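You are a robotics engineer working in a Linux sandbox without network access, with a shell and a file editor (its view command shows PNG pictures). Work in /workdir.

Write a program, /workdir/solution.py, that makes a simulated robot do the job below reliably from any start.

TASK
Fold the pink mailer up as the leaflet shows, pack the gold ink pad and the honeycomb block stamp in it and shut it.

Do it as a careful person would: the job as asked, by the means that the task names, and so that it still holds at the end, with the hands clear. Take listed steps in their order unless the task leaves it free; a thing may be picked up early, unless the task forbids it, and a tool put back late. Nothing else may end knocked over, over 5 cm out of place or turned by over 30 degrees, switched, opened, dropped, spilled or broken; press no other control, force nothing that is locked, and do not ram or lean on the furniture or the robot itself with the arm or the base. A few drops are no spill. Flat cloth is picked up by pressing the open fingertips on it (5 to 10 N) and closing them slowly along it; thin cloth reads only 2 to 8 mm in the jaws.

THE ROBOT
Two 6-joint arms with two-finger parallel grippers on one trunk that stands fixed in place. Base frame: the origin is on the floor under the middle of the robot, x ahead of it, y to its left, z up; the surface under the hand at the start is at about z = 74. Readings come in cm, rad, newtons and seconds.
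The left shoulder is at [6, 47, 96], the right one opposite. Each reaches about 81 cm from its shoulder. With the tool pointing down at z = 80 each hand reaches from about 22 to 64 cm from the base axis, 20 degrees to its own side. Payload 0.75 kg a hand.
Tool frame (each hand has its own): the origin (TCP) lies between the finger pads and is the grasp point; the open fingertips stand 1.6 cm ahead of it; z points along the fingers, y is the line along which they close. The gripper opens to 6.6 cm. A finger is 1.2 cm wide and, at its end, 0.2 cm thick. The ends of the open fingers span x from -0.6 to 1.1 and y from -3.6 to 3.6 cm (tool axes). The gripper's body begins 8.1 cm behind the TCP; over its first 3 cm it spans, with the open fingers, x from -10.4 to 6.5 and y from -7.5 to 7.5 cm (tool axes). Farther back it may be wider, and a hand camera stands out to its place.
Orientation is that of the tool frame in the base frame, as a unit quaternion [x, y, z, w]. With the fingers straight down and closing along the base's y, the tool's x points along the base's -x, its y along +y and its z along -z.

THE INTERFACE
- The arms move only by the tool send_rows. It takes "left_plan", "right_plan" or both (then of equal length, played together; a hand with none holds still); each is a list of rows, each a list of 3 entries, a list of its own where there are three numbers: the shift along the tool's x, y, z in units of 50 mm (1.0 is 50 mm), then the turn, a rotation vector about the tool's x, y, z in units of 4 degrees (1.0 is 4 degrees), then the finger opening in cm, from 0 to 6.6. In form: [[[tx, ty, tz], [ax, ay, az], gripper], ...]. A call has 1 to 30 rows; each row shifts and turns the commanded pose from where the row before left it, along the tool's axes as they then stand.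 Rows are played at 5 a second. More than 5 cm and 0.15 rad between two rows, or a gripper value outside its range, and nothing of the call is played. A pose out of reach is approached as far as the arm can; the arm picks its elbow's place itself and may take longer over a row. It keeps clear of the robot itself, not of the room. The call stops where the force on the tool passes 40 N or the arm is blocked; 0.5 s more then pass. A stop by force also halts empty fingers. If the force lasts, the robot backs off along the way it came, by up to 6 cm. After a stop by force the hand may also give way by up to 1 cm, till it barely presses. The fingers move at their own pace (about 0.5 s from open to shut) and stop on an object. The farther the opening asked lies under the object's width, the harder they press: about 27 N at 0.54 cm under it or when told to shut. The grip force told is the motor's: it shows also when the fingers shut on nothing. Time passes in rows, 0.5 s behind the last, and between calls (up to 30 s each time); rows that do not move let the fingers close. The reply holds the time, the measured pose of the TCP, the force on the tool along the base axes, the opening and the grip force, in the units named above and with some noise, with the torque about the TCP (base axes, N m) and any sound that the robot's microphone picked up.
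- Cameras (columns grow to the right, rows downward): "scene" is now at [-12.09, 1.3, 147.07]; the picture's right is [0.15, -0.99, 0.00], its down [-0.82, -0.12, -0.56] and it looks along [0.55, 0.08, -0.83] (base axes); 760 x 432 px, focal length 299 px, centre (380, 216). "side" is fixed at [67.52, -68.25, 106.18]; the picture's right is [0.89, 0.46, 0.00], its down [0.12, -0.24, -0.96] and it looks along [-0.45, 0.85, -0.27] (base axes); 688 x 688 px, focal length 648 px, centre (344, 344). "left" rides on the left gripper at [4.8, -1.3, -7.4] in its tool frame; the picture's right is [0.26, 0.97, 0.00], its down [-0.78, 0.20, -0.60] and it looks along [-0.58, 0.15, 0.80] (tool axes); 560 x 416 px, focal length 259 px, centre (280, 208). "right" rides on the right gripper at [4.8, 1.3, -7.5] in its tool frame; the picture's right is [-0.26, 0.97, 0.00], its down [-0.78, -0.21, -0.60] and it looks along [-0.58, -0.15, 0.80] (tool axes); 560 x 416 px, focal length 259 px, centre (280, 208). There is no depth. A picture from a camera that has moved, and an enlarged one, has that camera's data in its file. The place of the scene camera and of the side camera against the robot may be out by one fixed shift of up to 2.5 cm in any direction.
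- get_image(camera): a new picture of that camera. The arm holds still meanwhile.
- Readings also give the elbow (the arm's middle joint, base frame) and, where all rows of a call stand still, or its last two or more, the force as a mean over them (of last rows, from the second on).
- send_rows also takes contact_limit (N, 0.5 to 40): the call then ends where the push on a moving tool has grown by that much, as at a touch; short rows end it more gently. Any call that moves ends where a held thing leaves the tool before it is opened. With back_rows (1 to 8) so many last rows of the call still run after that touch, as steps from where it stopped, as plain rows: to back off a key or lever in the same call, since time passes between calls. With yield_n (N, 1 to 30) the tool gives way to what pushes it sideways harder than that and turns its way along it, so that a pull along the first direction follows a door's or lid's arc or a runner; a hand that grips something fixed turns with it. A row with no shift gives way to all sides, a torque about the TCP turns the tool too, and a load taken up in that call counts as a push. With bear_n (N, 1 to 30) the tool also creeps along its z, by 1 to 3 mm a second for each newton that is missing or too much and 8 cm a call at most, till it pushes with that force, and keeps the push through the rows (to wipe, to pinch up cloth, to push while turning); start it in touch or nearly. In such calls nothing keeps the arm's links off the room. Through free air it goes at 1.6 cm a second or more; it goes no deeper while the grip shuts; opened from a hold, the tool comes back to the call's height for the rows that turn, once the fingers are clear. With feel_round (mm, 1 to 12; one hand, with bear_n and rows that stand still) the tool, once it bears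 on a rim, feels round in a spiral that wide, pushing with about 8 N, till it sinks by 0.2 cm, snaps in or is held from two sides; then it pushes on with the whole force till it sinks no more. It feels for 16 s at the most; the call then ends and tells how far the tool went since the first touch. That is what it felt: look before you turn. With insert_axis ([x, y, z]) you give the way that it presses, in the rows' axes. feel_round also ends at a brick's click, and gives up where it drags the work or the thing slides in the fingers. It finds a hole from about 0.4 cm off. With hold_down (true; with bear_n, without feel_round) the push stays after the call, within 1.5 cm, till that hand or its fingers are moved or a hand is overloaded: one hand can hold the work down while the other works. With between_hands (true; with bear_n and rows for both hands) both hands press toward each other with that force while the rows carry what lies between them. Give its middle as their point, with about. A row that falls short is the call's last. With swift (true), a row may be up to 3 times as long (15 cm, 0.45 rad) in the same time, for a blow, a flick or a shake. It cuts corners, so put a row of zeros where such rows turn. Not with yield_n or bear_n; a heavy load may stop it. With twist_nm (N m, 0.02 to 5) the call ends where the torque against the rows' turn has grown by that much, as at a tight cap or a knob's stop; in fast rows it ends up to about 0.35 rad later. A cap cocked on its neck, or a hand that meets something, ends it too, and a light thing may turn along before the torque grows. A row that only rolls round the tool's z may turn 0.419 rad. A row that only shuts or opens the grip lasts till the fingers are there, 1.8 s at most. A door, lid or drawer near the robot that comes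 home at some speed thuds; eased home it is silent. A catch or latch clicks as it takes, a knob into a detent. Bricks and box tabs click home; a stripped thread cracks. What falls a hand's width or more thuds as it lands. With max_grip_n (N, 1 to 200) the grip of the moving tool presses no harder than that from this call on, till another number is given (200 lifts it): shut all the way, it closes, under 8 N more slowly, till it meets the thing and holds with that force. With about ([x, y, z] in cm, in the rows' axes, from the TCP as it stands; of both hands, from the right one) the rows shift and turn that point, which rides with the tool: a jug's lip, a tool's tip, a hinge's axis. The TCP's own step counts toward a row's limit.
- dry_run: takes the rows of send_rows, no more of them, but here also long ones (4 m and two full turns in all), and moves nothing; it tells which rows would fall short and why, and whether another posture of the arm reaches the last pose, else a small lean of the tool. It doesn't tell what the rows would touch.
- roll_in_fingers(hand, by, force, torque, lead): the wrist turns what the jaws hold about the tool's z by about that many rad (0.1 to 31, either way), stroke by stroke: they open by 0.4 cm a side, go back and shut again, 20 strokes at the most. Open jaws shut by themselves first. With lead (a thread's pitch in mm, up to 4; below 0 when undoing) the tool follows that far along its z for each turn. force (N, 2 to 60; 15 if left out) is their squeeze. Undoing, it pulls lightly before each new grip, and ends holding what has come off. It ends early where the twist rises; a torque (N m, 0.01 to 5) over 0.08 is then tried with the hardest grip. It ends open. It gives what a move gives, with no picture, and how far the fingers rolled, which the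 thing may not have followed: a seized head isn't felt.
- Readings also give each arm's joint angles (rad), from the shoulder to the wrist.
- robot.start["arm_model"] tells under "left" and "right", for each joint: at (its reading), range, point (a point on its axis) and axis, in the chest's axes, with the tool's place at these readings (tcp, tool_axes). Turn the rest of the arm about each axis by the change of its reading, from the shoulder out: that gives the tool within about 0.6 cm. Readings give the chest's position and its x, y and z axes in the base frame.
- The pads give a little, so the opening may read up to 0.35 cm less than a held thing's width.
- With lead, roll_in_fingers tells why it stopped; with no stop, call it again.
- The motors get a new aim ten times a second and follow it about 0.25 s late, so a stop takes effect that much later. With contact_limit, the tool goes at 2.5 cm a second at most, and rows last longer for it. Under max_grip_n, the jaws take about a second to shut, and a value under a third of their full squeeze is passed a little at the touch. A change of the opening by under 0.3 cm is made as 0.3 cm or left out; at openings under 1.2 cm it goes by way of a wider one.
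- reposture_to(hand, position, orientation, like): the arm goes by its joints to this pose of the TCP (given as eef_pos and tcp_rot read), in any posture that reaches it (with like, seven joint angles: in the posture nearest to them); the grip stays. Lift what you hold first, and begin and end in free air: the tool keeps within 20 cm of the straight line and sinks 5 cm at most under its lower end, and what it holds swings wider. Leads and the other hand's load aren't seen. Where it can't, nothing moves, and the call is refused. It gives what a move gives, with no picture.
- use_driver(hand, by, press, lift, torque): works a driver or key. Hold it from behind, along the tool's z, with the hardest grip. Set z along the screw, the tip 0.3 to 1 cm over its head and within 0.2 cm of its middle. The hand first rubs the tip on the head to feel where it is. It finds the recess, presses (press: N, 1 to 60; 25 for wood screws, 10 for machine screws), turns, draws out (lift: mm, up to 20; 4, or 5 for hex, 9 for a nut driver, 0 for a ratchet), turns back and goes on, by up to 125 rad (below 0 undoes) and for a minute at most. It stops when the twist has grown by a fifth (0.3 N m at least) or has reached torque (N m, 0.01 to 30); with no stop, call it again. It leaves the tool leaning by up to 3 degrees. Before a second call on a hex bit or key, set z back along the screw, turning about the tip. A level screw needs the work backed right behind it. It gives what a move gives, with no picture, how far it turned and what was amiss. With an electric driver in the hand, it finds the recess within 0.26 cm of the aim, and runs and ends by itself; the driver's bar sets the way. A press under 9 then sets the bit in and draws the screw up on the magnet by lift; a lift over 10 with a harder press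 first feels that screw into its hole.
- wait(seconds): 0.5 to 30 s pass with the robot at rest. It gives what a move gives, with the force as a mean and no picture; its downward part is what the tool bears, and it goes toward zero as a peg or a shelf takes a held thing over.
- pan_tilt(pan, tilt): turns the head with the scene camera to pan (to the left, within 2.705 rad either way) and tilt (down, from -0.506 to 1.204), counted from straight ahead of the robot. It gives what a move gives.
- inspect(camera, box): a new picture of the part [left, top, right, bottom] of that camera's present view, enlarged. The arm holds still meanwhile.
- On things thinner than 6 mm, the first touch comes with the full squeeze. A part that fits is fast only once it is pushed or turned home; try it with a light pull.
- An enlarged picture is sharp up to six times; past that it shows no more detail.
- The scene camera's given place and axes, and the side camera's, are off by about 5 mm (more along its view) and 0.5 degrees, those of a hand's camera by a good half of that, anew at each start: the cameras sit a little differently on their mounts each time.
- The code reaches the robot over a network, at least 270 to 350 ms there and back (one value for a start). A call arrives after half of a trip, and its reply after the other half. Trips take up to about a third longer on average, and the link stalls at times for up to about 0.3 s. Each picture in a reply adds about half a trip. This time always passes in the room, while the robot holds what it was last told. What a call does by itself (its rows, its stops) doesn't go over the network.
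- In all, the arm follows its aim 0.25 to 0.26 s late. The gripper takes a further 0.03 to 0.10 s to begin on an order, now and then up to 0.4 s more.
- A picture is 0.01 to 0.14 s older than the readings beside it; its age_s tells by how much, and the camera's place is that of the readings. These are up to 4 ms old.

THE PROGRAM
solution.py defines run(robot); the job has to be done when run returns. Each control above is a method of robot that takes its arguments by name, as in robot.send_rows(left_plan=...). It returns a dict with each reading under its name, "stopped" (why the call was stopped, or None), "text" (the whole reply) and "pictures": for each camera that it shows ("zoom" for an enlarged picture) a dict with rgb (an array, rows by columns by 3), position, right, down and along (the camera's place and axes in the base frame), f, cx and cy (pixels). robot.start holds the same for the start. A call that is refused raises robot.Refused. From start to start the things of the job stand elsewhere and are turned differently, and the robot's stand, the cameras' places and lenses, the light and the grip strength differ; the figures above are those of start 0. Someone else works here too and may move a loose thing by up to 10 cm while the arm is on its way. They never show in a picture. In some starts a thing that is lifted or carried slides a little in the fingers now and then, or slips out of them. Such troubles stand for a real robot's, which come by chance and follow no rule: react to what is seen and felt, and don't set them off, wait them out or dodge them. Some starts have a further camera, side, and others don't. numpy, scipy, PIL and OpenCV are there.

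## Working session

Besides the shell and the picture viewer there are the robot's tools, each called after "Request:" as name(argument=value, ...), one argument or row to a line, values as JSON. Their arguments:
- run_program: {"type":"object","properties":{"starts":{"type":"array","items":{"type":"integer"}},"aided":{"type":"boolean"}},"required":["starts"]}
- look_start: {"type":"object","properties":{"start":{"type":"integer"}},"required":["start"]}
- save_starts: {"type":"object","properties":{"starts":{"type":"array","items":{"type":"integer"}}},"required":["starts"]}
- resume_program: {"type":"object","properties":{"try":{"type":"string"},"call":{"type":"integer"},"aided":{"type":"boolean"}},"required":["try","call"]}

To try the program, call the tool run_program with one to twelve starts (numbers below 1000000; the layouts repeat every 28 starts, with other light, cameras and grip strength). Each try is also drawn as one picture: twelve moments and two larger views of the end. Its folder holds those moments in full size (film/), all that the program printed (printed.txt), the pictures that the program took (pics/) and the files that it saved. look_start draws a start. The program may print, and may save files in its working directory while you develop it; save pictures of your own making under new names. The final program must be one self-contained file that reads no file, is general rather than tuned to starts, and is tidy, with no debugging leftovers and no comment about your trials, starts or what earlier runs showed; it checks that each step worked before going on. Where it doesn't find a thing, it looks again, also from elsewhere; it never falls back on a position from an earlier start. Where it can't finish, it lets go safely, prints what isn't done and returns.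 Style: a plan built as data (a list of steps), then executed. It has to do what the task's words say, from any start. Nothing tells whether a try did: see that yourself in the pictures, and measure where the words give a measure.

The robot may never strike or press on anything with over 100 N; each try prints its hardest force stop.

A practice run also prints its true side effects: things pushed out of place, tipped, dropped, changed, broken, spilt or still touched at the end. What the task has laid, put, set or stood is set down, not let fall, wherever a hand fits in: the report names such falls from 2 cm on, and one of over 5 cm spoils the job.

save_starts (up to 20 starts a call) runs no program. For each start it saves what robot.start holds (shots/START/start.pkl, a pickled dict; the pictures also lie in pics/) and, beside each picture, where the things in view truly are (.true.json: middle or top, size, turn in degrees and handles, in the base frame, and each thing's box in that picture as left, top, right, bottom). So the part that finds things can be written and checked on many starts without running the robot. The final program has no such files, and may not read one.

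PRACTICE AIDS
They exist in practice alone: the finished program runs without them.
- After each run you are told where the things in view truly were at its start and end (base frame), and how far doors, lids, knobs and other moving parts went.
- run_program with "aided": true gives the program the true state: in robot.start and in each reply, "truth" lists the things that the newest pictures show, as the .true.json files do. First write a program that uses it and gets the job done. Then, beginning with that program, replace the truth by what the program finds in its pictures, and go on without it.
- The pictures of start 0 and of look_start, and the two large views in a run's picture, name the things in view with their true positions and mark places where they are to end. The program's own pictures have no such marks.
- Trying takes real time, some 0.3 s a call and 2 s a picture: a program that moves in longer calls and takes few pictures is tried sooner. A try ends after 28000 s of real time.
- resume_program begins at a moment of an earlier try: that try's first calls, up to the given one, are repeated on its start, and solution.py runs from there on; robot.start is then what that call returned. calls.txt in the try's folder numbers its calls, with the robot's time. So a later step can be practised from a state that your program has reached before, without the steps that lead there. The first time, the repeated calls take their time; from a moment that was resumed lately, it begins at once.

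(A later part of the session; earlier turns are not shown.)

```bash
cd /workdir/dev; wc -l p*.py hooks2.py; cat p3_job.py
```

```text
   291 p1_motion.py
   254 p2_vision.py
   183 p2b_shape.py
    47 p2c_items.py
   744 p3_job.py
   415 p3_job_054.py
   102 p4_plan.py
   122 hooks2.py
  2158 total


# ---------------------------------------------------------------- the job

HEAD_TILT = 0.95
FLAT_PLACE = Frame(27.0, 0.0, -90.0)      # the flat blank lies clear of the leaflet here
HALF_WAY = Frame(39.0, 0.0, -90.0)
WORK_PLACE = Frame(41.0, 0.0, -90.0)      # with its lid up it stands clear of the robot's deck here
ROOM = Frame(0.0, 0.0, 0.0)
CLOSING_PLACE = Frame(34.0, -3.5, -88.0)  # both hands reach round the open lid here
SIDES = {-1: "left", 1: "right"}
WALLS = {-1: "front", 1: "back"}
EARS = {-1: "front ear", 1: "back ear"}
GRASP = 0.6                               # height of the fingertips over the foot of a thing that they hold
UPRIGHT = 87.0                            # the long walls' fold while a side is rolled over their ears
LIKENESS = 0.5                            # a thing's print has to match this well

# Places for the left hand to press the bottom down, out of the right hand's way:
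# x and y, azimuth, tilt and roll of the tool, opening and force.
HOLD_AT_FRONT = (0, -3.2, 270, 11, 0, OPEN, 18)
HOLD_ASLANT = (1, -2.2, 125, 45, 180, OPEN, 13)
HOLD_AT_BACK = (1, 2.3, 90, 14, 180, OPEN, 18)
HOLD_BETWEEN_WALLS = (1.5, 0, 180, 12, 180, 4, 18)
HOLD_FOR_NUDGING = (-0.5, 0, 180, 18, 180, 3, 18)
HOLD_FOR_ROLLING = (3.2, -2, 180, 18, 180, 2, 18)

# Stages of curling a side: the outer wall's fold, the bend above it, the hand's tilt and its place on the inner wall.
CURL = [(52, 3, 36, 4.9), (70, 3, 30, 4.3), (86, 8, 24, 3.0), (88, 35, 22, 2.8), (88, 60, 20, 3.3), (87, 80, 18, 4.0),
        (86, 97, 15, 4.6), (86, 112, 10, 4.9)]

# Looks at the blank for the calibration, as the right hand takes them:
# azimuth, tilt and roll of the tool, the point looked at (mailer's frame) and the TCP's height over it.
CALIBRATION_LOOKS = [(60, 10, 0, (3, 5), 22), (90, 35, 0, (2, 4), 11), (90, 30, -90, (6, 10), 13),
                     (30, 20, 0, (4, 10), 13), (90, 30, 90, (6, 2), 14), (125, 25, 0, (4, 6), 14),
                     (90, 10, 150, (12, 5), 15), (80, 10, -130, (12, 5), 15)]
NEARBY = sorted(((x, y) for x in (0, 3, 6) for y in range(-6, 16, 3)), key=np.linalg.norm)   # for looks out of reach


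def square(centre, half):
    return ROOM.world([(centre[0] + x, centre[1] + y, 0) for x in (-half, half) for y in (-half, half)])


def clearance(blank, place):
    """How far a place lies outside the flat blank (cm)."""
    return -cv2.pointPolygonTest(np.float32(OUTLINE), tuple(blank.local((*place[:2], TABLE))[:2]), True)


class Job:
    def __init__(self, robot):
        self.robot = robot
        self.rig = Rig(robot)
        self.overview = None              # the scene camera, not enlarged
        self.scene_error = np.zeros(6)
        self.frame = None                 # where the mailer is
        self.folds = dict.fromkeys(FLAPS, 0.0)
        self.calibrated = False
        self.lying = {}                   # where each thing was last seen
        self.clicked = set()              # the sides whose tabs were heard to click home
        self.spread = False               # whether the left ears have been folded a second time
        self.packed = set()
        self.lid = 0.0                    # how far the lid is down, as seen from the side

    # ------------------------------------------------ moving

    def at(self, side, x, y, z, azimuth, tilt, roll=0.0, opening=0.0, finger=0, push=(0, 0, 0), nod=0.0):
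        """A goal in the mailer's frame, given for its right side and mirrored for the left."""
        axes = pointing(azimuth if side > 0 else 180 - azimuth, tilt, side * roll) @ about("y", nod)
        return goal(self.frame, (side * x, y, z), axes, opening, side * finger, np.multiply(push, (side, 1, 1)))

    def rise(self, arms, height):
        paths = {}
        for arm in arms:
            aim = arm.aim()
            paths[arm] = [aim._replace(position=aim.position + UP * max(0, TABLE + height - aim.position[2]),
                                       push=np.zeros(3))]
        self.rig.move(paths, 12, slack=np.inf)

    def park(self, arms=None, height=14):
        arms = arms or self.rig.arms
        self.rise(arms, height)
        self.rig.swing({arm: goal(ROOM, (30, -arm.side * 38, 22), pointing(arm.side * 60, 10), arm.opening)
                        for arm in arms})

    def go(self, side, goals, speed=5):
        self.rig.move({self.rig.arm(side): goals}, speed)

    def shifted(self, aim, shift):
        return aim._replace(position=aim.position + self.frame.axes @ np.asarray(shift, float))

    def let_go(self, side, opening):
        aim = self.rig.arm(side).aim()._replace(push=np.zeros(3))
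        self.go(side, [aim, aim._replace(opening=opening), aim._replace(opening=opening)])

    def back_off(self):
        """Draw the hands out backward from wherever they are, the one that presses down last."""
        for arm in sorted(self.rig.arms, key=lambda arm: -arm.push[2]):
            if arm.fingertip()[2] < TABLE + 20:
                aim = Goal(*arm.pose(), min(arm.width + 1, OPEN), np.zeros(3))
                self.rig.move({arm: [aim, aim, aim._replace(position=aim.position - 9 * aim.axes[:, 2])]}, 5, slack=np.inf)

    # ------------------------------------------------ looking

    def scene(self, corners):
        """An enlarged scene picture that holds these points: its colours and the camera as told."""
        pixels = self.corrected(self.overview).project(corners)
        size = 2 * self.overview.centre
        middle = (pixels.min(0) + pixels.max(0)) / 2
        half = min((np.ptp(pixels, axis=0) / size).max(), 1) * size / 2
        middle = np.clip(middle, half, size - half)
        box = [int(v) for v in np.r_[middle - half, middle + half]]
        picture = self.robot.inspect(camera="scene", box=box)["pictures"]["zoom"]
        return Colours(picture["rgb"]), Camera.of(picture)

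    def corrected(self, told):
        return told.moved(self.scene_error, told.position)

    def hand_picture(self, arm):
        """A picture of a hand's camera once the arm is at rest: its colours, the camera as told and as it is."""
        self.rig.pause()
        picture = self.robot.get_image(camera=arm.name)["pictures"][arm.name]
        told = Camera.of(picture)
        return Colours(picture["rgb"]), told, hand_camera(arm, arm.angles, told, arm.offset, arm.mount)

    def look(self, expected=None, settled=False):
        """Find the mailer's place and folds anew. `expected` gives the flaps that were worked on."""
        expected = expected or {}
        folds = {**self.folds, **expected}
        for side in self.clicked:
            if ("outer", side) in expected:
                folds.update(locked_side(side))
        loose = [] if settled else springy_flaps(folds)
        for _ in range(3):
            corners = self.frame.world(np.vstack([*panels(self.folds).values(), *panels(folds).values()]))
            colours, told = self.scene(np.vstack([corners + shift for shift in square((0, 0), 3) - TABLE * UP]))
            frame, found, quality = Shape(colours, self.corrected(told)).fit(self.frame, folds, list(expected), loose)
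            shift, self.frame = apart(frame, self.frame), frame
            if shift < 3:
                break
        if quality < 0.03:
            raise Failed("the mailer is not clearly seen")
        self.folds = found
        return shift

    def find_blank(self):
        """Find the flat blank with the scene camera: its rough place and the view of it."""
        colours, told = self.scene(ROOM.world([(15, -45, 0), (15, 45, 0), (70, 0, 0)]))
        frame = search_blank(colours, told)
        if frame is None:
            raise Failed("the flat mailer is not to be seen")
        colours, told = self.scene(frame.world(lifted(OUTLINE * 1.15, 0)))
        sighting = match_blank(colours, told, frame, frame.world((0, 0, 0)), np.array([1, 1, 1.5, 0.01, 0.01, 0.04]))
        if sighting is None:
            raise Failed("the mailer's outline is not clear")
        return frame, View(None, None, told, sighting)

    def view_blank_by_hand(self, arm):
        views = []
        for azimuth, tilt, roll, point, height in CALIBRATION_LOOKS:
            axes = pointing(arm.side * azimuth, tilt, arm.side * roll)
            sight = axes @ [-0.35, 0, 0.93]
            position = self.frame.world((arm.side * point[0], point[1], 0)) + sight * height / sight[2]
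            position[0] = np.clip(position[0], 27, 46)
            aims = (Goal(position + (x, -arm.side * y, 0), axes, OPEN, np.zeros(3)) for x, y in NEARBY)
            aim = next((aim for aim in aims if arm.posture(aim) is not None), None)
            if aim is None:
                continue
            self.rig.swing({arm: aim})
            colours, told, camera = self.hand_picture(arm)
            sighting = match_blank(colours, camera, self.frame, arm.pose()[0], np.array([1.5, 1.5, 0.7, 0.05, 0.05, 0.05]))
            if sighting is not None:
                views.append(View(arm, arm.angles, told, sighting))
        self.park([arm])
        if len(views) < 5:
            raise Failed(f"the {arm.name} hand's camera does not show the mailer")
        return views

    def spot_item(self, item, centre, reach, floor=0.0):
        """Where the camera of a thing's hand shows it near a point, or None."""
        colours, _, camera = self.hand_picture(self.rig.arm(item.side))
        place, likeness = match_item(item, colours.rgb, camera, centre, reach, floor)
        expected = np.hypot(place.x - centre[0], place.y - centre[1]) < 1
        return place if likeness > LIKENESS - 0.15 * expected else None

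    def find_item(self, item):
        """Find a thing on the table: with the scene camera, else with its hand's camera from above."""
        for centre in ((42, -item.side * 34), (40, 0)):
            colours, told = self.scene(square(centre, 24))
            place, likeness = match_item(item, colours.rgb, self.corrected(told), centre, 22)
            if likeness > LIKENESS:
                self.lying[item] = place
                return place
        for x, y in ((32, 32), (44, 32), (40, 48), (28, 48)):
            self.rig.swing({self.rig.arm(item.side): self.item_hand(Frame(x, -item.side * y, -90 + 60 * item.side), 0, 20, OPEN)})
            place = self.spot_item(item, (x, -item.side * y), 16)
            if place is not None:
                self.lying[item] = place
                return place
        raise Failed(f"the {item.name} is not to be seen")

    # ------------------------------------------------ getting ready

    def calibrate_hands(self):
        """Look at the flat blank with all cameras, to learn how the arms' readings and the cameras are off."""
        self.park()
        self.robot.pan_tilt(pan=0.0, tilt=HEAD_TILT)
        self.overview = Camera.of(self.robot.get_image(camera="scene")["pictures"]["scene"])
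        rough, view = self.find_blank()
        views = [view]
        self.scene_error, self.frame, _ = calibrate(self.rig.arms, views, rough)
        for arm in self.rig.arms:
            views += self.view_blank_by_hand(arm)
            self.scene_error, self.frame, rest = calibrate(self.rig.arms, views, rough)
        self.calibrated = self.look() < 0.7 and rest < 0.6

    def in_the_way(self, item):
        if item not in self.lying:
            return True
        place = self.lying[item]
        return abs(place.y) < 34 or min(clearance(blank, place) for blank in between(self.frame, FLAT_PLACE)) < 5

    def set_aside(self, item):
        self.find_item(item)
        if self.in_the_way(item):
            places = [Frame(x, -item.side * y, -90 - 15 * item.side) for y in (37, 40, 43, 46) for x in (36, 40)]
            target = max(places, key=lambda place: min(6.5, *(clearance(blank, place)
                                                              for blank in between(self.frame, FLAT_PLACE))))
            self.move_item(item, target, self.put_on_table)

    def square_blank(self):
        """Press both hands on the flat blank and slide it square in front of the robot."""
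        def hands(z, push=0):
            return {arm: goal(self.frame, (arm.side * 12, 9, z), self.frame.axes.T @ pointing(arm.side * 70, 30),
                              push=(0, 0, -push)) for arm in self.rig.arms}

        self.approach(lambda: hands(10))
        self.rig.move({arm: [hands(2)[arm], hands(0.6)[arm], hands(0.6, 7)[arm]] for arm in self.rig.arms})
        self.drag(self.rig.arms, [self.frame._replace(x=min(self.frame.x, FLAT_PLACE.x + 2)), FLAT_PLACE], False)

    # ------------------------------------------------ holding and sliding

    def approach(self, aims):
        """Bring hands over the mailer, and follow it if it has been moved meanwhile."""
        for _ in range(3):
            self.rig.swing(aims())
            if self.look(settled=True) < 1:
                return
        raise Failed("the mailer does not stay in its place")

    def hold(self, side, x, y, azimuth, tilt, roll, opening, force):
        """Press the mailer's bottom onto the table with both fingertips."""
        def spot(z, push=0):
            return self.at(side, x, y, z, azimuth, tilt, roll, opening, push=(0, 0, -push))

        self.approach(lambda: {self.rig.arm(side): spot(12)})
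        self.go(side, [spot(2), spot(CARD + 0.6 * np.sin(np.radians(tilt)), force)], 8)
        self.look(settled=True)

    def hold_side_wall(self, side):
        """Pinch a locked side wall and press it down."""
        def hand(z, opening, push=0):
            return self.at(side, 8.9, -0.7, z, 180, 0, -90, opening, push=(0, 0, -push), nod=11)

        self.approach(lambda: {self.rig.arm(side): hand(12, 3.5)})
        self.go(side, [hand(2.3, 3.5)] + [hand(2.3, 0)] * 3 + [hand(2.3, 0, 10)], 6)
        self.look(settled=True)

    def hold_front_wall(self, side):
        def hand(z, opening, push=0):
            return self.at(side, 0.6, -HALF_WIDTH + 0.1, z, 180, 15, 180, opening, push=(0, 0, -push))

        self.approach(lambda: {self.rig.arm(side): hand(12, 3)})
        self.go(side, [hand(2.9, 3)] + [hand(2.9, 0)] * 3 + [hand(2.9, 0, 12)], 6)
        self.look(settled=True)

    def drag(self, arms, places, turning=True, force=6):
        """Take the mailer through places with the hands that press on it."""
        start, steps = self.frame, [self.frame]
        for place in places:
            steps += between(steps[-1], place)[1:]
        paths = {}
        for arm in arms:
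            aim = arm.aim()
            tip = start.local(np.r_[arm.fingertip()[:2], (aim.position + TIP * aim.axes[:, 2])[2]])
            path = [goal(step, tip, (start if turning else step).axes.T @ aim.axes, aim.opening) for step in steps]
            ways = [b.position - a.position for a, b in zip(path, path[1:])]
            paths[arm] = [step._replace(push=force * (0.5 * way / max(np.linalg.norm(way), 1) - UP))
< truncated lines 297-481 >
...= hinged({"back": back, "front": front, **{(ear, 1): self.folds[ear, -1] for ear in EARS.values()}})
        tips = np.array([places[ear, 1][0] @ [EAR_X + 4.5, end * (HALF_WIDTH + 4.85), CARD / 2] + places[ear, 1][1]
                         for end, ear in EARS.items()])
        return self.at(-1, tips[:, 0].min() - 2.5, tips[:, 1].mean() - 0.04 * lean, tips[:, 2].max() + 0.58 + lift,
                       180, 74, lean, min(OPEN, np.ptp(tips[:, 1])), push=(0, 0, -force))

    def draw_walls_upright(self):
        """Draw the left ears together, which stands the long walls up and brings the right ears low enough to roll over.

        The walls must not lean inward either, or the side's top would land on them."""
        def drawing(angle, lean, opening):
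            aim = self.ear_fingers(angle, angle, 0, 8, lean)
            return self.shifted(aim._replace(opening=max(aim.opening, opening) if angle < 94 else opening), trim - (0, 0.4, 0))

        arm, bend = self.rig.left, self.folds["top", 1] + self.folds["inner", 1]
        for _ in range(3):
            back, front = self.folds["back"], self.folds["front"]
            self.approach(lambda: {arm: self.shifted(self.ear_fingers(back, front, 8), (-3, 0, 0))})
            self.rig.follow({arm: [self.ear_fingers(back, front, lift) for lift in (6, 2, 1, 0.6)]}, 6)
            trim = self.frame.axes.T @ (arm.aim().position - self.ear_fingers(back, front, 0.6).position) * (1, 1, 0)
            lean, opening = 2.0, 2.3
            self.go(-1, [self.shifted(self.ear_fingers(back, front, 0, 4), trim)]
                    + [drawing(angle, lean, opening) for angle in np.linspace(max(back, front), 94, 4)[:-1]], 2)
            for _ in range(6):
                self.go(-1, [drawing(94, lean, opening)] * 2, 2)
                self.look({"back": 88, "front": 88, **bent_side(1, 30, bend)})
                short = UPRIGHT - np.array([self.folds["back"], self.folds["front"]])
                if np.abs(short).max() < 2.2 or short.max() > 15:
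                    break
                lean = np.clip(lean + np.clip(short[0] - short[1], -8, 8), -15, 20)
                opening = np.clip(opening - np.clip(0.1 * short.sum(), -0.6, 0.6), 0.6, OPEN)
            if -3 < short.min() and short.max() < 5:
                return
            self.release_walls()
            self.look({"back": back, "front": front, **bent_side(1, 45, bend), **{(ear, -1): 70 for ear in EARS.values()}})
        raise Failed("the long walls do not stand upright")

    def release_walls(self):
        self.go(-1, [self.ear_fingers(88, 88, 3)], 3)
        self.rise([self.rig.left], 14)

    def roll_side(self, side):
        """Roll a bent side over its ears until the tabs click into the bottom."""
        if side > 0:
            self.draw_walls_upright()
        else:
            self.hold_side_wall(1)
        self.curl_side(side)
        if self.press_tabs_home(side):
            self.clicked.add(side)
            self.leave_side_wall(side)
        else:
            self.uncurl_side(side, ((86, 150, 0), (86, 120, 0), (70, 95, 0), (50, 75, 0), (35, 55, 1)))
        if side > 0:
            self.release_walls()
        else:
            self.leave_side_wall(1)

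    def press_tabs_home(self, side):
        """Pinch a side that is rolled half over. Tells whether its tabs clicked.

        Leaning the hand one way lifts the tabs over the bottom; leaning it back pushes them into their slots."""
        def pinch(tilt, push=0, sink=0.0, **options):
            x, _, z = self.frame.local(arm.fingertip())
            aim = self.at(side, np.clip(side * x, 8.3, 9.3), -0.6, max(z - sink, 0.8), 180, tilt, -90, push=(0, 0, -push), nod=11)
            self.rig.move({arm: [aim] * 3}, 2, **options)

        arm, self.rig.heard = self.rig.arm(side), ""
        self.go(side, [self.roll_fingers(side, *stage) for stage in (
            (86, 132, 2), (87, 145, -3, 0.3), (88, 157, -4, 0.5, 0.2), (90, 166, 0, 1.2, 0.5))], 3)
        for lean in (3, 6, 9, 12, 15):
            pinch(lean, 0, 0.2)
            if lean > 5 and arm.width < 1.06:
                break
        # If leaning back is not enough, a lighter grip slides down the wall and drags the tabs along.
        for tilt, push, sink, grip in ([(tilt, 8, 0.3, 200) for tilt in range(lean - 6, -12, -5)]
                                       + [(-4, 24, 0.6, grip) for grip in (12, 14, 16)]):
            pinch(tilt, push, sink, max_grip_n=grip)
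            if "click" in self.rig.heard:
                break
        pinch(0, 8, max_grip_n=200)
        return "click" in self.rig.heard

    # ------------------------------------------------ packing

    def item_hand(self, place, y, z, opening):
        """A hand astride a thing that lies at a place."""
        return goal(place, (0, y, z), pointing(90, 17, 180), opening)

    def grasp_way(self, item, place, target):
        """The place, turned by half turns so that the hand can carry the thing from there to the target."""
        ways = sorted((place._replace(yaw=place.yaw + turn) for turn in (-360, -180, 0, 180, 360)),
                      key=lambda way: abs(way.yaw - target.yaw))
        for way in ways:
            if self.rig.arm(item.side).reaches([self.item_hand(way, 0, z, 0) for z in (10, GRASP)]
                                               + [self.item_hand(step, 0, 4, 0) for step in between(way, target)]):
                return way
        raise Failed(f"the {item.name} is out of reach")

    def holds(self, item):
        arm = self.rig.arm(item.side)
        return arm.opening < 1 and abs(arm.width - item.width) < 0.6

    def pick(self, item, target):
        """Grasp a thing, looking at it again on the way down. Gives the place where it lay."""
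        arm, place = self.rig.arm(item.side), self.grasp_way(item, self.lying[item], target)
        self.rig.swing({arm: self.item_hand(place, 0, 10, OPEN)})
        for height in (10, 4):
            self.rig.follow({arm: [self.item_hand(place, 0.2, height, OPEN)] * 2}, 6)
            seen = self.spot_item(item, place, 6)
            if seen is not None:
                seen = seen._replace(yaw=(seen.yaw - place.yaw + 90) % 180 - 90 + place.yaw)
            if seen is None or apart(seen, place) > 4:
                raise Failed(f"the {item.name} is not where it was")
            place = seen
        self.rig.follow({arm: [self.item_hand(place, 0.2, z, OPEN) for z in (3, 2.4, GRASP)]}, 4)
        self.rig.move({arm: [arm.aim()._replace(opening=0)]}, 8, max_grip_n=25)
        self.rig.pause()
        if not self.holds(item):
            raise Failed(f"the {item.name} is not in the hand")
        return place

    def carry(self, item, goals, speed):
        self.rig.move({self.rig.arm(item.side): goals}, speed, carrying=True)
        if not self.holds(item):
            raise Failed(f"the {item.name} has slipped out of the hand")

    def release(self, item, place, floor):
        """Set a thing down on a floor of that height."""
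        arm, gap = self.rig.arm(item.side), item.width + 0.6
        self.carry(item, [self.item_hand(place, 0.2, floor + GRASP - 0.1, 0)], 4)
        self.rig.move({arm: [self.item_hand(place, 0.2, floor + GRASP - 0.1, gap)] * 3}, 20, max_grip_n=200)
        self.go(item.side, [self.item_hand(place, -0.1, 3, gap), self.item_hand(place, -1.1, 9, gap)], 5)

    def move_item(self, item, target, put):
        """Carry a thing low over the table to a target and put it away from there."""
        place = self.pick(item, target)
        try:
            self.carry(item, [self.item_hand(step, 0.2, 4, 0) for step in between(place, target)], 10)
            put(item, target)
        except Failed:
            if self.holds(item):
                self.rise([self.rig.arm(item.side)], 11)
                self.carry(item, [self.item_hand(target, 0.2, 9.5, 0)], 8)
                self.release(item, target, 0)
            raise

    def put_on_table(self, item, place):
        self.release(item, place, 0)
        self.lying[item] = self.spot_item(item, place, 4) or self.lying[item]

    def beside_box(self, item, x, y):
        return Frame(*self.frame.world((item.side * x, y, 0))[:2], self.frame.yaw)

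    def put_in_box(self, item, _):
        if self.look(settled=True) > 3:
            raise Failed("the mailer has been moved")
        slot = self.beside_box(item, item.slot, 0.1)
        self.carry(item, [self.item_hand(self.beside_box(item, 19, -3), 0, 9.5, 0), self.item_hand(slot, -1.4, 9.5, 0)], 8)
        self.carry(item, [self.item_hand(slot, -0.3, 8, 0)], 4)
        self.release(item, slot, CARD)
        seen = self.spot_item(item, slot, 3, CARD)
        self.go(item.side, [self.item_hand(self.beside_box(item, 26, -3), 0, 13, item.width + 0.6)], 12)
        if seen is not None:
            self.packed.add(item)

    def pack(self, item):
        self.find_item(item)
        self.move_item(item, self.beside_box(item, 26, -3), self.put_in_box)

    # ------------------------------------------------ lid

    def tuck_fingers(self, angle, opening, x=5.2, force=0.0):
        """The right hand with the tuck flap between its fingers, from the side."""
        axes, shift = hinged({"back": 89, "tuck": angle})["tuck"]
        return goal(self.frame, axes @ [x, TUCK_Y + 3, CARD / 2] + shift, about("x", angle) @ pointing(180, 84, 180),
                    opening, push=(0, force, 0))

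    def fold_tuck(self):
        self.hold_front_wall(-1)
        self.rig.swing({self.rig.right: self.tuck_fingers(0, 4, 14)})
        self.go(1, [self.tuck_fingers(0, 4)] + [self.tuck_fingers(0, 0)] * 3, 6)
        for angles in ((15, 30, 45), (60, 75), (90, 100), (112,)):
            self.go(1, [self.tuck_fingers(angle, 0, force=1 + angle / 50) for angle in angles], 4)
        self.go(1, [self.tuck_fingers(angle, 0) for angle in (95, 80, 62)] + [self.tuck_fingers(62, 2.5)] * 2
                + [self.tuck_fingers(62, 2.5, 15)], 6)
        self.let_go(-1, 2)

    def lid_fingers(self, lid, tuck, spare=0.0, tilt=17):
        """The right hand astride the lid's front crease: one fingertip on the tuck flap and one on the lid."""
        places = hinged({"back": 90, "lid": lid, "tuck": tuck})
        tip = places["tuck"][0] @ [-2.5, TUCK_Y + 3.2, 0] + places["tuck"][1]
        axes, shift = places["lid"]
        span = (shift - tip) @ axes[:, 2] / (np.r_[0, polar(1, tilt)] @ axes[:, 2])
        return self.at(1, *tip, 90, tilt, -90, min(span + spare, OPEN), 1)

    def backstop(self, y, z, force=0.0, x=2):
        """The left hand with the flank of its shut fingers behind the back wall."""
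        return goal(self.frame, (-x, HALF_WIDTH + 0.45 + y, z), pointing(0, 65, 0) @ about("x", 19), push=(0, -force, 0))

    def wing_finger(self, side, angle, force=0.0, give=0.0):
        """A hand with its nearer fingertip on the outside of a wing and the other behind the lid."""
        x, y = polar(3.7, angle)
        y += give * np.interp(angle, (0, 20, 60, 90, 125), (0, 1.3, 1.2, 0.5, 0))
        opening = np.interp(angle, (90, 110, 135, 150, 180), (OPEN, 5.2, 3.6, 2.5, 0))
        push = polar(force, -90 - angle)
        return self.at(side, WING_X + x, HALF_WIDTH - 0.2 - y, 12, np.interp(angle, (20, 90), (192, 180)), 72, 0,
                       opening, 1, (*push, 0))

    def fold_wing(self, side):
        self.hold_front_wall(-side)
        start = self.wing_finger(side, -25)
        self.rig.swing({self.rig.arm(side): self.shifted(start, (5 * side, -1, 0))})
        self.go(side, [start], 6)
        for angles in ((0, 10, 20), (32, 45), (58, 70), (80, 90), (100, 110), (122, 135), (150, 165)):
            self.go(side, [self.wing_finger(side, angle, min(1 + angle / 30, 5) * (angle < 130), 1) for angle in angles], 4)
        self.go(side, [self.wing_finger(side, 180)] * 4, 4)
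        self.go(side, [self.wing_finger(side, angle) for angle in (160, 140, 120, 100, 80)], 5)
        self.go(side, [self.at(side, 18, 2.5, 14, 180, 72, 0, OPEN, 1)], 8)
        self.let_go(-side, 2)

    def tuck_lid_in(self):
        """Bend the tuck flap and take the lid down until the flap is inside, while the left hand backs the box."""
        def lower(stages):
            self.rig.follow({right: [self.lid_fingers(max(lid, self.lid), tuck, spare) for lid, tuck, spare in stages],
                             left: [self.backstop(0, 4.2, np.interp(tuck, (85, 105), (0, 4))) for _, tuck, _ in stages]}, 3)

        left, right = self.rig.arms
        self.approach(lambda: {left: self.backstop(2, 9, x=16)})
        self.rig.follow({left: [self.backstop(1.5, 4.5), self.backstop(0.6, 4.2), self.backstop(0.2, 4.2)]}, 7)
        start = self.lid_fingers(self.lid, 55, 4, tilt=20)
        self.rig.swing({right: self.shifted(start, (16, 0, 3))})
        self.go(1, [self.shifted(start, (0, 0, 2.5))], 10)
        self.rig.follow({right: [self.shifted(start, (0, 0, 1)), start]}, 3)
        lower([(5, 70, 3), (15, 86, 2), (26, 96, 1), (36, 102, 0.3), (45, 107, 0)])
        for more in (0, 6, 12):
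            lower([(53, 111 + more, 0), (59, 113 + more, 0), (65, 113 + more, 0), (70, 110 + more, 0)])
            if right.pose()[0][2] < self.lid_fingers(70, 110 + more).position[2] + 0.9:
                return
            lower([(50, 108 + more, 0)])
        raise Failed("the tuck flap lands on the front wall")

    def lid_presser(self, y, z, force=0.0):
        return self.at(1, -2.5, y, z, 90, -4, -90, OPEN, -1, (0, 0, -force))

    def press_lid(self):
        """Press the lid down with the farther fingertip, which is over it; the other keeps clear of the front wall."""
        _, y, z = self.frame.local(self.rig.right.fingertip(-1))
        self.go(1, [self.lid_presser(y, z - 0.2, 2), self.lid_presser(y - 0.6, 6.4, 10), self.lid_presser(y - 0.6, 6.4, 12)], 3)
        self.go(1, [self.lid_presser(y - 0.6, 9), self.lid_presser(y - 0.6, 14)], 4)

    def measure_lid(self):
        """Look at the box from its side, where it shows if the lid stands ajar."""
        self.park()
        self.look({"lid": 90, "tuck": 90})
        self.rig.swing({self.rig.right: self.at(1, 16, -1, 11, 180, 58, 0, OPEN)})
        colours, _, camera = self.hand_picture(self.rig.right)
        shape = Shape(colours, camera, 27)
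        choices = [{"lid": lid, "tuck": 90 if lid > 62 else 66} for lid in range(90, -1, -2)]
        frame = shape.place(self.frame, shape.best(self.frame, self.folds, choices, 3), (3, 1.5))
        self.folds = shape.best(frame, self.folds, choices, 1.5)
        self.lid = self.folds["lid"]

    def shut_lid(self):
        try:
            if self.lid > 62:
                self.approach(lambda: {self.rig.right: self.lid_presser(-0.5, 13)})
            else:
                self.tuck_lid_in()
            self.press_lid()
        except Failed as trouble:
            print(f"Could not take the lid down: {trouble}")
            self.back_off()
        self.measure_lid()
```

```bash
cd /workdir/dev; cat p4_plan.py; cat build.sh; cat s.sh
```

```text
# ---------------------------------------------------------------- the plan

# What a step is called, what it does, how to tell that it is done, the folds that it should leave,
# how often it may be tried, and whether the job can go on without it.
Step = namedtuple("Step", "name action done folds tries optional", defaults=({}, 3, False))


def make_plan(job):
    """The steps in the order of the leaflet."""
    def folded(name, angle):
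        return lambda: job.folds[name] >= angle

    def at_place(place, tolerance):
        return lambda: apart(job.frame, place) < tolerance

    def lift(end, hold):
        return Step(f"lift the {WALLS[end]} wall", partial(job.lift_wall, end, hold), folded(WALLS[end], 25),
                    {WALLS[end]: 43, (EARS[end], 1): 30}, 4)

    def crease(end, hold, least, rest):
        return Step(f"crease the {WALLS[end]} wall", partial(job.crease_wall, end, hold), folded(WALLS[end], least),
                    {WALLS[end]: rest, (EARS[end], 1): 10})

    def slide(place, action):
        return Step(f"slide the mailer to x = {place.x:.0f}", action, at_place(place, 1.5), {}, 3, True)

    def raise_side(side):
        return Step(f"raise the {SIDES[side]} side", partial(job.raise_side, side), folded(("outer", side), 30),
                    bent_side(side, 45, 12), 4)

    def roll_side(side):
        return Step(f"roll the {SIDES[side]} side over and lock it", partial(job.roll_side, side),
                    lambda: is_locked(job.folds, side), {**bent_side(side, 45, 80), "back": 88, "front": 88})

    return [
        Step("calibrate arms and cameras", job.calibrate_hands, lambda: job.calibrated),
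        *[Step(f"move the {item.name} out of the way", partial(job.set_aside, item),
               lambda item=item: not job.in_the_way(item), {}, 4) for item in (PAD, STAMP)],
        slide(FLAT_PLACE, job.square_blank),
        lift(1, HOLD_AT_FRONT),
        slide(HALF_WAY, partial(job.slide, HALF_WAY, HOLD_AT_FRONT)),
        crease(1, HOLD_ASLANT, 55, 63),
        slide(WORK_PLACE, partial(job.slide, WORK_PLACE, HOLD_AT_BACK)),
        lift(-1, HOLD_AT_BACK),
        crease(-1, HOLD_AT_BACK, 60, 73),
        *[Step(f"fold the {SIDES[side]} {EARS[end]} in", partial(job.fold_ear, side, end), folded((EARS[end], side), 55),
               {(EARS[end], side): 75}) for side in (1, -1) for end in (1, -1)],
        Step("stand the long walls up", job.nudge_walls, lambda: job.folds["back"] + job.folds["front"] >= 136,
             {"back": 63, "front": 73}, 1, True),
        raise_side(1),
        roll_side(1),
        Step("fold the left ears further in", job.spread_ears,
             lambda: job.spread and min(job.folds[ear, -1] for ear in EARS.values()) >= 76,
             {(ear, -1): 90 for ear in EARS.values()}, 2, True),
        raise_side(-1),
        roll_side(-1),
        *[Step(f"pack the {item.name}", partial(job.pack, item), lambda item=item: item in job.packed, {}, 4)
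          for item in (PAD, STAMP)],
        slide(CLOSING_PLACE, partial(job.slide_box, CLOSING_PLACE)),
        Step("fold the tuck flap", job.fold_tuck, folded("tuck", 42), {"tuck": 56}),
        *[Step(f"fold the {SIDES[side]} wing", partial(job.fold_wing, side), folded(("wing", side), 82),
               {("wing", side): 95}) for side in (1, -1)],
        Step("shut the lid", job.shut_lid, lambda: job.lid >= 86, {}, 5),
    ]


def attempt(job, step):
    """Try a step once, take the hands away and look at what has come of it."""
    try:
        step.action()
    except (Failed, job.robot.Refused) as trouble:
        print(f"Could not {step.name}: {trouble}")
        job.back_off()
    job.park()
    if job.calibrated:
        job.look(step.folds)


def execute(job, plan):
    """Work through the plan. Gives the steps that are left undone."""
    for number, step in enumerate(plan):
        try:
            for _ in range(step.tries):
                if not step.done():
                    attempt(job, step)
        except (Failed, job.robot.Refused) as trouble:
            print(f"Cannot go on: {trouble}")
            return plan[number:]
        if not step.done() and not step.optional:
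            return plan[number:]
    return []


def run(robot):
    job = Job(robot)
    undone = execute(job, make_plan(job))
    if undone:
        print("Not done: " + "; ".join(step.name for step in undone))
    else:
        print("The mailer is folded, packed and shut.")
#!/bin/bash
# build.sh [extra.py|-] [RUNDIR/st_N.pkl]   (dev build)   |   build.sh final
cd /workdir/dev
P="p1_motion.py p2_vision.py p2b_shape.py p2c_items.py p3_job.py p4_plan.py"
if [ "$1" = final ]; then cat $P > ../solution.py; python3 -m py_compile ../solution.py; exit; fi
X=$1; [ "$X" = - ] && X=
cat $P hooks2.py $X > ../solution.py
if [ -n "$2" ]; then python3 -c "
import zlib,base64,pickle,sys
b=open('/workdir/runs/$2','rb').read(); print('STATE=%r'%base64.b64encode(zlib.compress(b)).decode()); d=pickle.loads(b); print('resume at call',d['calls'],d['step'],file=sys.stderr)" >> ../solution.py; else echo "STATE=None" >> ../solution.py; fi
python3 -m py_compile ../solution.py
#!/bin/bash
# s.sh RUNDIR [from-call [to-call]] : summary (steps+looks) or detail
python3 - "$@" <<'P'
import sys,re
L=open('/workdir/runs/%s/dev.txt'%sys.argv[1]).read().split('\n')
def mis(l):
    a,_,b=l.partition('MISFIT'); m=[x for x in re.findall(r'(\w+) (-?\d+)/(-?\d+)',b) if abs(int(x[1])-int(x[2]))>11]
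    return a.strip()+(' MIS '+' '.join('%s %s/%s'%x for x in m) if m else '')
def sq(l): return re.sub(r' +',' ',l).replace('[ ','[').replace(' ]',']').replace('. ',' ').replace('.]',']').replace('-0 ','0 ').strip()
if len(sys.argv)==2:
    out=[]
    for l in L:
        if l.startswith('STEP'): out.append([re.sub(r' the| over and lock it| out of the way| mailer to x =| gold ink| honeycomb block','',l[5:]),'',''])
        elif l.startswith(' LOOK '):
            m=re.match(r' LOOK \d+ (q\S+) (\[.*?\]) err (\[.*?\])(.*)',mis(l).join([' ',''])); e=[float(x) for x in m[3][1:-1].split()]
            out[-1][1]=(m[2] if 'slide' in out[-1][0] or 'shut' in out[-1][0] else '')+(' ERR'+m[3] if max(abs(e[0]),abs(e[1]),abs(e[2])/3)>.35 else '')+re.sub(r' [LR](top|in)=[0-3]\b','',m[4])+(' '+m[1] if float(m[1][1:])<.15 else '')
        elif l.startswith(('Could','Cannot','Trace')): out[-1][2]+=' !'+l.split(': ',1)[-1][:90]
        elif l.startswith('NOT'): out[-1][2]+=' NOT'
        elif l.startswith('  !'): out[-1][2]+=' '+l[3:80]
    print(' | '.join(sq(' '.join(o)) for o in out))
else:
    a=int(sys.argv[2]); b=int(sys.argv[3]) if len(sys.argv)>3 else 1e9; c=0
    for l in L:
        m=re.search(r'\d+',l)
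        if m and not l.startswith(('NOT','Could','Cannot')): c=int(m[0])
        if a<=c<=b: print(sq(mis(l))[:230])
P
```

```bash
cd /workdir/dev; sed -n 294,484p p3_job.py
```

```text
        self.hold(-1, *hold)
        self.drag([self.rig.left], [place])

    def slide_box(self, place):
        self.hold_front_wall(-1)
        self.drag([self.rig.left], [place])
        self.let_go(-1, 2)

    # ------------------------------------------------ front and back wall

    def pry(self, side, y, edge, crease):
        """Catch a flat flap's edge with one fingertip and carry it up, so that it stays a little raised."""
        def tip(x, z, tilt=8):
            return self.at(side, x, y, z, 180, tilt, 90, 5, -1)

        arm = self.rig.arm(side)
        self.rig.swing({arm: tip(edge + 2, 8)})
        self.go(side, [tip(edge + 1.4, 2), tip(edge + 0.8, -0.25)], 6)
        for z in (-0.25, -0.1, 0.05, 0.2):        # a fingertip that sticks to the table is eased off it
            self.go(side, [tip(edge - 1, z)] * 2, 2)
            if side * self.frame.local(arm.fingertip(-side))[0] < edge + 0.4:
                break
        self.go(side, [tip(edge - 1, 0.9)], 1)
        arc = [np.add(polar((edge - crease - 1) * (1 - 0.08 * part), 50 * part), (crease, 0.4))
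               for part in (0.4, 0.6, 0.8, 1)]
        self.go(side, [tip(x, z, 8 + 2 * z) for x, z in arc], 3)
        self.go(side, [tip(edge + 2, arc[-1][1], 20)], 8)

    def wall_finger(self, end, x, angle, force=0.0, opening=4.5, yaw=0.0):
        """The right hand with a finger behind the front (-1) or back (+1) wall, and one before it."""
        y, z = polar(4.4, angle)
        roll = 90 - end * np.interp(angle, (20, 90, 145), (0, 90, 105 + 5 * end))
        push = polar(force, angle + 90)
        return self.at(1, x, end * (HALF_WIDTH + y), z + np.interp(angle, (0, 15, 90), (0.15, 0.4, 0.2)),
                       180 + end * yaw, np.interp(angle, (0, 20), (45, 52)), roll, opening, -1,
                       (0, end * push[0], push[1]))

    def lift_wall(self, end, hold):
        """Pry an ear up, slip a finger under it and lift its wall, which then stays half way up."""
        ear = EARS[end], 1
        self.hold(-1, *hold)
        for _ in range(3):
            if self.folds[ear] < 13:
                self.pry(1, end * 8.6, EAR_END, EAR_X)
                self.rise([self.rig.right], 9)
                self.look({ear: 18}, settled=True)
        if self.folds[ear] < 6:
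            raise Failed("the ear stays flat")
        self.rig.swing({self.rig.right: self.wall_finger(end, 17, 40)})
        self.go(1, [self.shifted(self.wall_finger(end, x, 0), 0.3 * UP) for x in (16.5, 11.5)], 7)
        for lift in (0, 0.2, 0.4):
            self.go(1, [self.shifted(self.wall_finger(end, x, 0), (lift + z) * UP)
                        for x, z in ((11.5, 0.3), (10.2, 0), (8.2, 0))], 3)
            if self.frame.local(self.rig.right.fingertip(-1))[0] < EAR_X + 0.5:
                break
        self.go(1, [self.wall_finger(end, 8.2, angle, 2.5 + 0.055 * angle) for angle in np.linspace(10, 96 + 6 * end, 9)], 4)
        self.go(1, [self.wall_finger(end, 8.8, angle) for angle in (80, 60, 40, 25)] + [self.wall_finger(end, 17, 25)], 7)

    def crease_wall(self, end, hold):
        """Fold a half raised wall far over. Its ear is pressed flat on the way, or it would dig in."""
        self.hold(-1, *hold)
        first = max(self.folds[WALLS[end]] - 12, 20)
        self.rig.swing({self.rig.right: self.wall_finger(end, 17, max(first, 40))})
        self.go(1, [self.wall_finger(end, 16.5, first), self.wall_finger(end, 7.2, first)], 6)
        self.go(1, [self.wall_finger(end, 7.2, *stage) for stage in (
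            (max(first, 50), 2), (65, 3), (80, 4), (86, 4, 0.7), (86, 4, 0.7, 26), (100, 6, 1, 18))], 4)
        self.go(1, [self.wall_finger(end, 7.4, *stage) for stage in (
            (110, 8, 1.8, 8), (120, 9, 3.3), (130, 10, 4.5), (140, 10, 5), (148 + 4 * end, 11, 5.3))], 4)
        self.go(1, [self.wall_finger(end, 7.8, angle) for angle in (135, 110, 85, 60)] + [self.wall_finger(end, 17, 60)], 7)

    def nudge_walls(self):
        """Push the long walls upright and let them come back slowly: then they rest as steep as they can."""
        self.hold(-1, *HOLD_FOR_NUDGING)
        self.rig.swing({self.rig.right: self.at(1, 7, -10, 12, 180, 30)})
        self.go(1, [self.at(1, 7, y, z, 180, 30, push=(0, force, 0)) for y, z, force in (
            (-10, 4.5, 0), (-6, 4.8, 2), (-10, 4.5, 0), (-10, 12, 0))] + [self.at(1, 18, -10, 13, 180, 40)], 6)
        self.rig.swing({self.rig.right: self.at(1, 19, 11, 13, 180, 52)})
        self.go(1, [self.at(1, x, y, z, azimuth, 52, push=(0, -force, 0)) for x, y, z, azimuth, force in (
            (16, 11.5, 2.5, 180, 0), (8.2, 11, 2.2, 180, 0), (7.6, 6.2, 4, 198, 4), (8.2, 11, 2.5, 180, 0),
            (16, 11.5, 4, 180, 0), (20, 11, 14, 180, 0))], 6)

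    # ------------------------------------------------ ears

    def ear_finger(self, side, end, wall, angle, force=0.0):
        """A hand with its shut fingers on the outside of an ear."""
        axes, shift = hinged({WALLS[end]: wall, (EARS[end], 1): angle})[EARS[end], 1]
        azimuth = np.interp(angle, (50, 130), (180, 150)) if end > 0 else 180
        return self.at(side, *(axes @ [EAR_X + 4.2, end * (HALF_WIDTH + 3), -0.3] + shift), azimuth,
                       np.interp(angle, (50, 130), (45, 33)), push=force * axes[:, 2])

    def fold_ear(self, side, end):
        self.hold(-side, *HOLD_BETWEEN_WALLS)
        wall = self.folds[WALLS[end]]
        start = self.ear_finger(side, end, wall, -50)
        self.rig.swing({self.rig.arm(side): self.shifted(start, (4 * side, 0, 5))})
        self.go(side, [self.shifted(start, (4 * side, 0, 1)), start], 7)
        self.go(side, [self.ear_finger(side, end, np.interp(angle, (0, 40), (wall, wall + 8)), angle, 1 + angle / 70)
                       for angle in np.linspace(-25, 150, 12)], 5)
        self.go(side, [self.ear_finger(side, end, wall, angle) for angle in (120, 90, 60, 40)], 7)

    def spread_ears(self):
        """Push the open left hand through between the left ears, so that they stay out of their side wall's way."""
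        def hand(x, z, force=0):
            return self.at(-1, x, 0, z, 180, 62, 0, OPEN, push=(-force, 0, 0))

        self.hold_side_wall(1)
        self.rig.swing({self.rig.left: hand(17, 13)})
        self.go(-1, [hand(15, 9), hand(14, 3)], 7)
        self.go(-1, [hand(11, 3, 2), hand(7, 3, 6), hand(3.8, 3, 6)], 4)
        self.go(-1, [hand(8, 3), hand(14, 4), hand(16, 12)], 7)
        self.leave_side_wall(1)
        self.spread = True

    # ------------------------------------------------ side walls

    def hold_for_side(self, side):
        if side > 0:
            self.hold(-1, *HOLD_FOR_ROLLING)
        else:
            self.hold_side_wall(1)

    def leave_side_wall(self, side):
        self.let_go(side, 3)
        self.go(side, [self.at(side, 8.9, -0.7, z, 180, 0, -90, 3, nod=11) for z in (3, 13)], 6)

    def inner_wall_point(self, outer, bend, along, lift=0.0):
        """X and z of a point of the inner wall, with the outer wall and the two creases above it folded so far."""
        axes, shift = hinged(bent_side(1, outer, bend))["inner", 1]
        return (axes @ [INNER_X + along, 0, CARD / 2 + lift] + shift)[::2]

    def side_edge_height(self, side):
        return panels(self.folds)["inner", side][1, 2]

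    def raise_side(self, side):
        """Pry a side flap up, reach under it and carry it over, so that it stays half raised."""
        def tip(radius, angle, tilt):
            x, z = polar(radius, angle)
            return self.at(side, HALF_LENGTH + x, 0, z + 0.2, 180, tilt, 90, 5, -1)

        self.hold_for_side(side)
        for _ in range(3):
            if self.side_edge_height(side) < 1.4:
                self.pry(side, 0, SIDE_END, HALF_LENGTH)
                self.look(bent_side(side, 8, 12), settled=True)
        if self.side_edge_height(side) < 1:
            raise Failed("the side flap stays flat")
        self.rig.swing({self.rig.arm(side): tip(17, 25, 40)})
        self.go(side, [tip(14.6, 4, 40), tip(13, 1.5, 42), tip(10.4, 3, 42)], 5)
        self.go(side, [tip(np.interp(angle, (0, 40, 105), (10.4, 9.9, 9.5)), angle, np.interp(angle, (40, 105), (42, 25)))
                       for angle in np.linspace(10, 105, 10)], 6)
        self.go(side, [tip(10, 85, 25), tip(11, 65, 25), tip(13, 50, 25), tip(18, 48, 25)], 8)
        if side < 0:
            self.leave_side_wall(1)

    def roll_fingers(self, side, outer, bend, tilt, lift=0.0, squeeze=0.0, along=4.9):
        """A hand with one fingertip so far along the inner wall, and one outside the outer wall."""
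        x, z = self.inner_wall_point(outer, bend, along, -0.25)
        span = HALF_LENGTH + 0.3 + z / np.tan(np.radians(max(outer, 15))) - x
        return self.at(side, x, -0.7, z + lift, 180, tilt, np.interp(tilt, (18, 38), (-90, -20)),
                       np.clip(span / np.cos(np.radians(tilt)) - squeeze, 0, OPEN), -1, nod=11)

    def curl_side(self, side):
        """Stand a raised side up and bend it over its ears. Pushed near its top, it gives at the first crease there."""
        outer, bend = self.folds["outer", side], self.folds["top", side] + self.folds["inner", side]
        first = self.roll_fingers(side, max(outer - 12, 3), max(bend - 15, 3), 38, 0, -0.8)
        self.rig.swing({self.rig.arm(side): self.shifted(first, (4.5 * side, 0, 5))})
        self.go(side, [self.shifted(first, (3 * side, 0, 0)), first], 6)
        self.go(side, [self.roll_fingers(side, stage, max(bend, least), tilt, 0, -0.8, along)
                       for stage, least, tilt, along in CURL], 4)

    def uncurl_side(self, side, stages):
        self.go(side, [self.roll_fingers(side, outer, bend, 8, lift, -1) for outer, bend, lift in (*stages, (35, 45, 5))], 5)

    def ear_fingers(self, back, front, lift=0.0, force=0.0, lean=0.0):
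        """The left hand with the flanks of its fingers on the top edges of the left ears.

        Leaning it by some degrees stands the back wall up that much farther than the front wall."""
        places = hinged({"back": back, "front": front, **{(ear, 1): self.folds[ear, -1] for ear in EARS.values()}})
        tips = np.array([places[ear, 1][0] @ [EAR_X + 4.5, end * (HALF_WIDTH + 4.85), CARD / 2] + places[ear, 1][1]
                         for end, ear in EARS.items()])
        return self.at(-1, tips[:, 0].min() - 2.5, tips[:, 1].mean() - 0.04 * lean, tips[:, 2].max() + 0.58 + lift,
                       180, 74, lean, min(OPEN, np.ptp(tips[:, 1])), push=(0, 0, -force))

    def draw_walls_upright(self):
        """Draw the left ears together, which stands the long walls up and brings the right ears low enough to roll over.

        The walls must not lean inward either, or the side's top would land on them."""
        def drawing(angle, lean, opening):
            aim = self.ear_fingers(angle, angle, 0, 8, lean)
            return self.shifted(aim._replace(opening=max(aim.opening, opening) if angle < 94 else opening), trim - (0, 0.4, 0))
```

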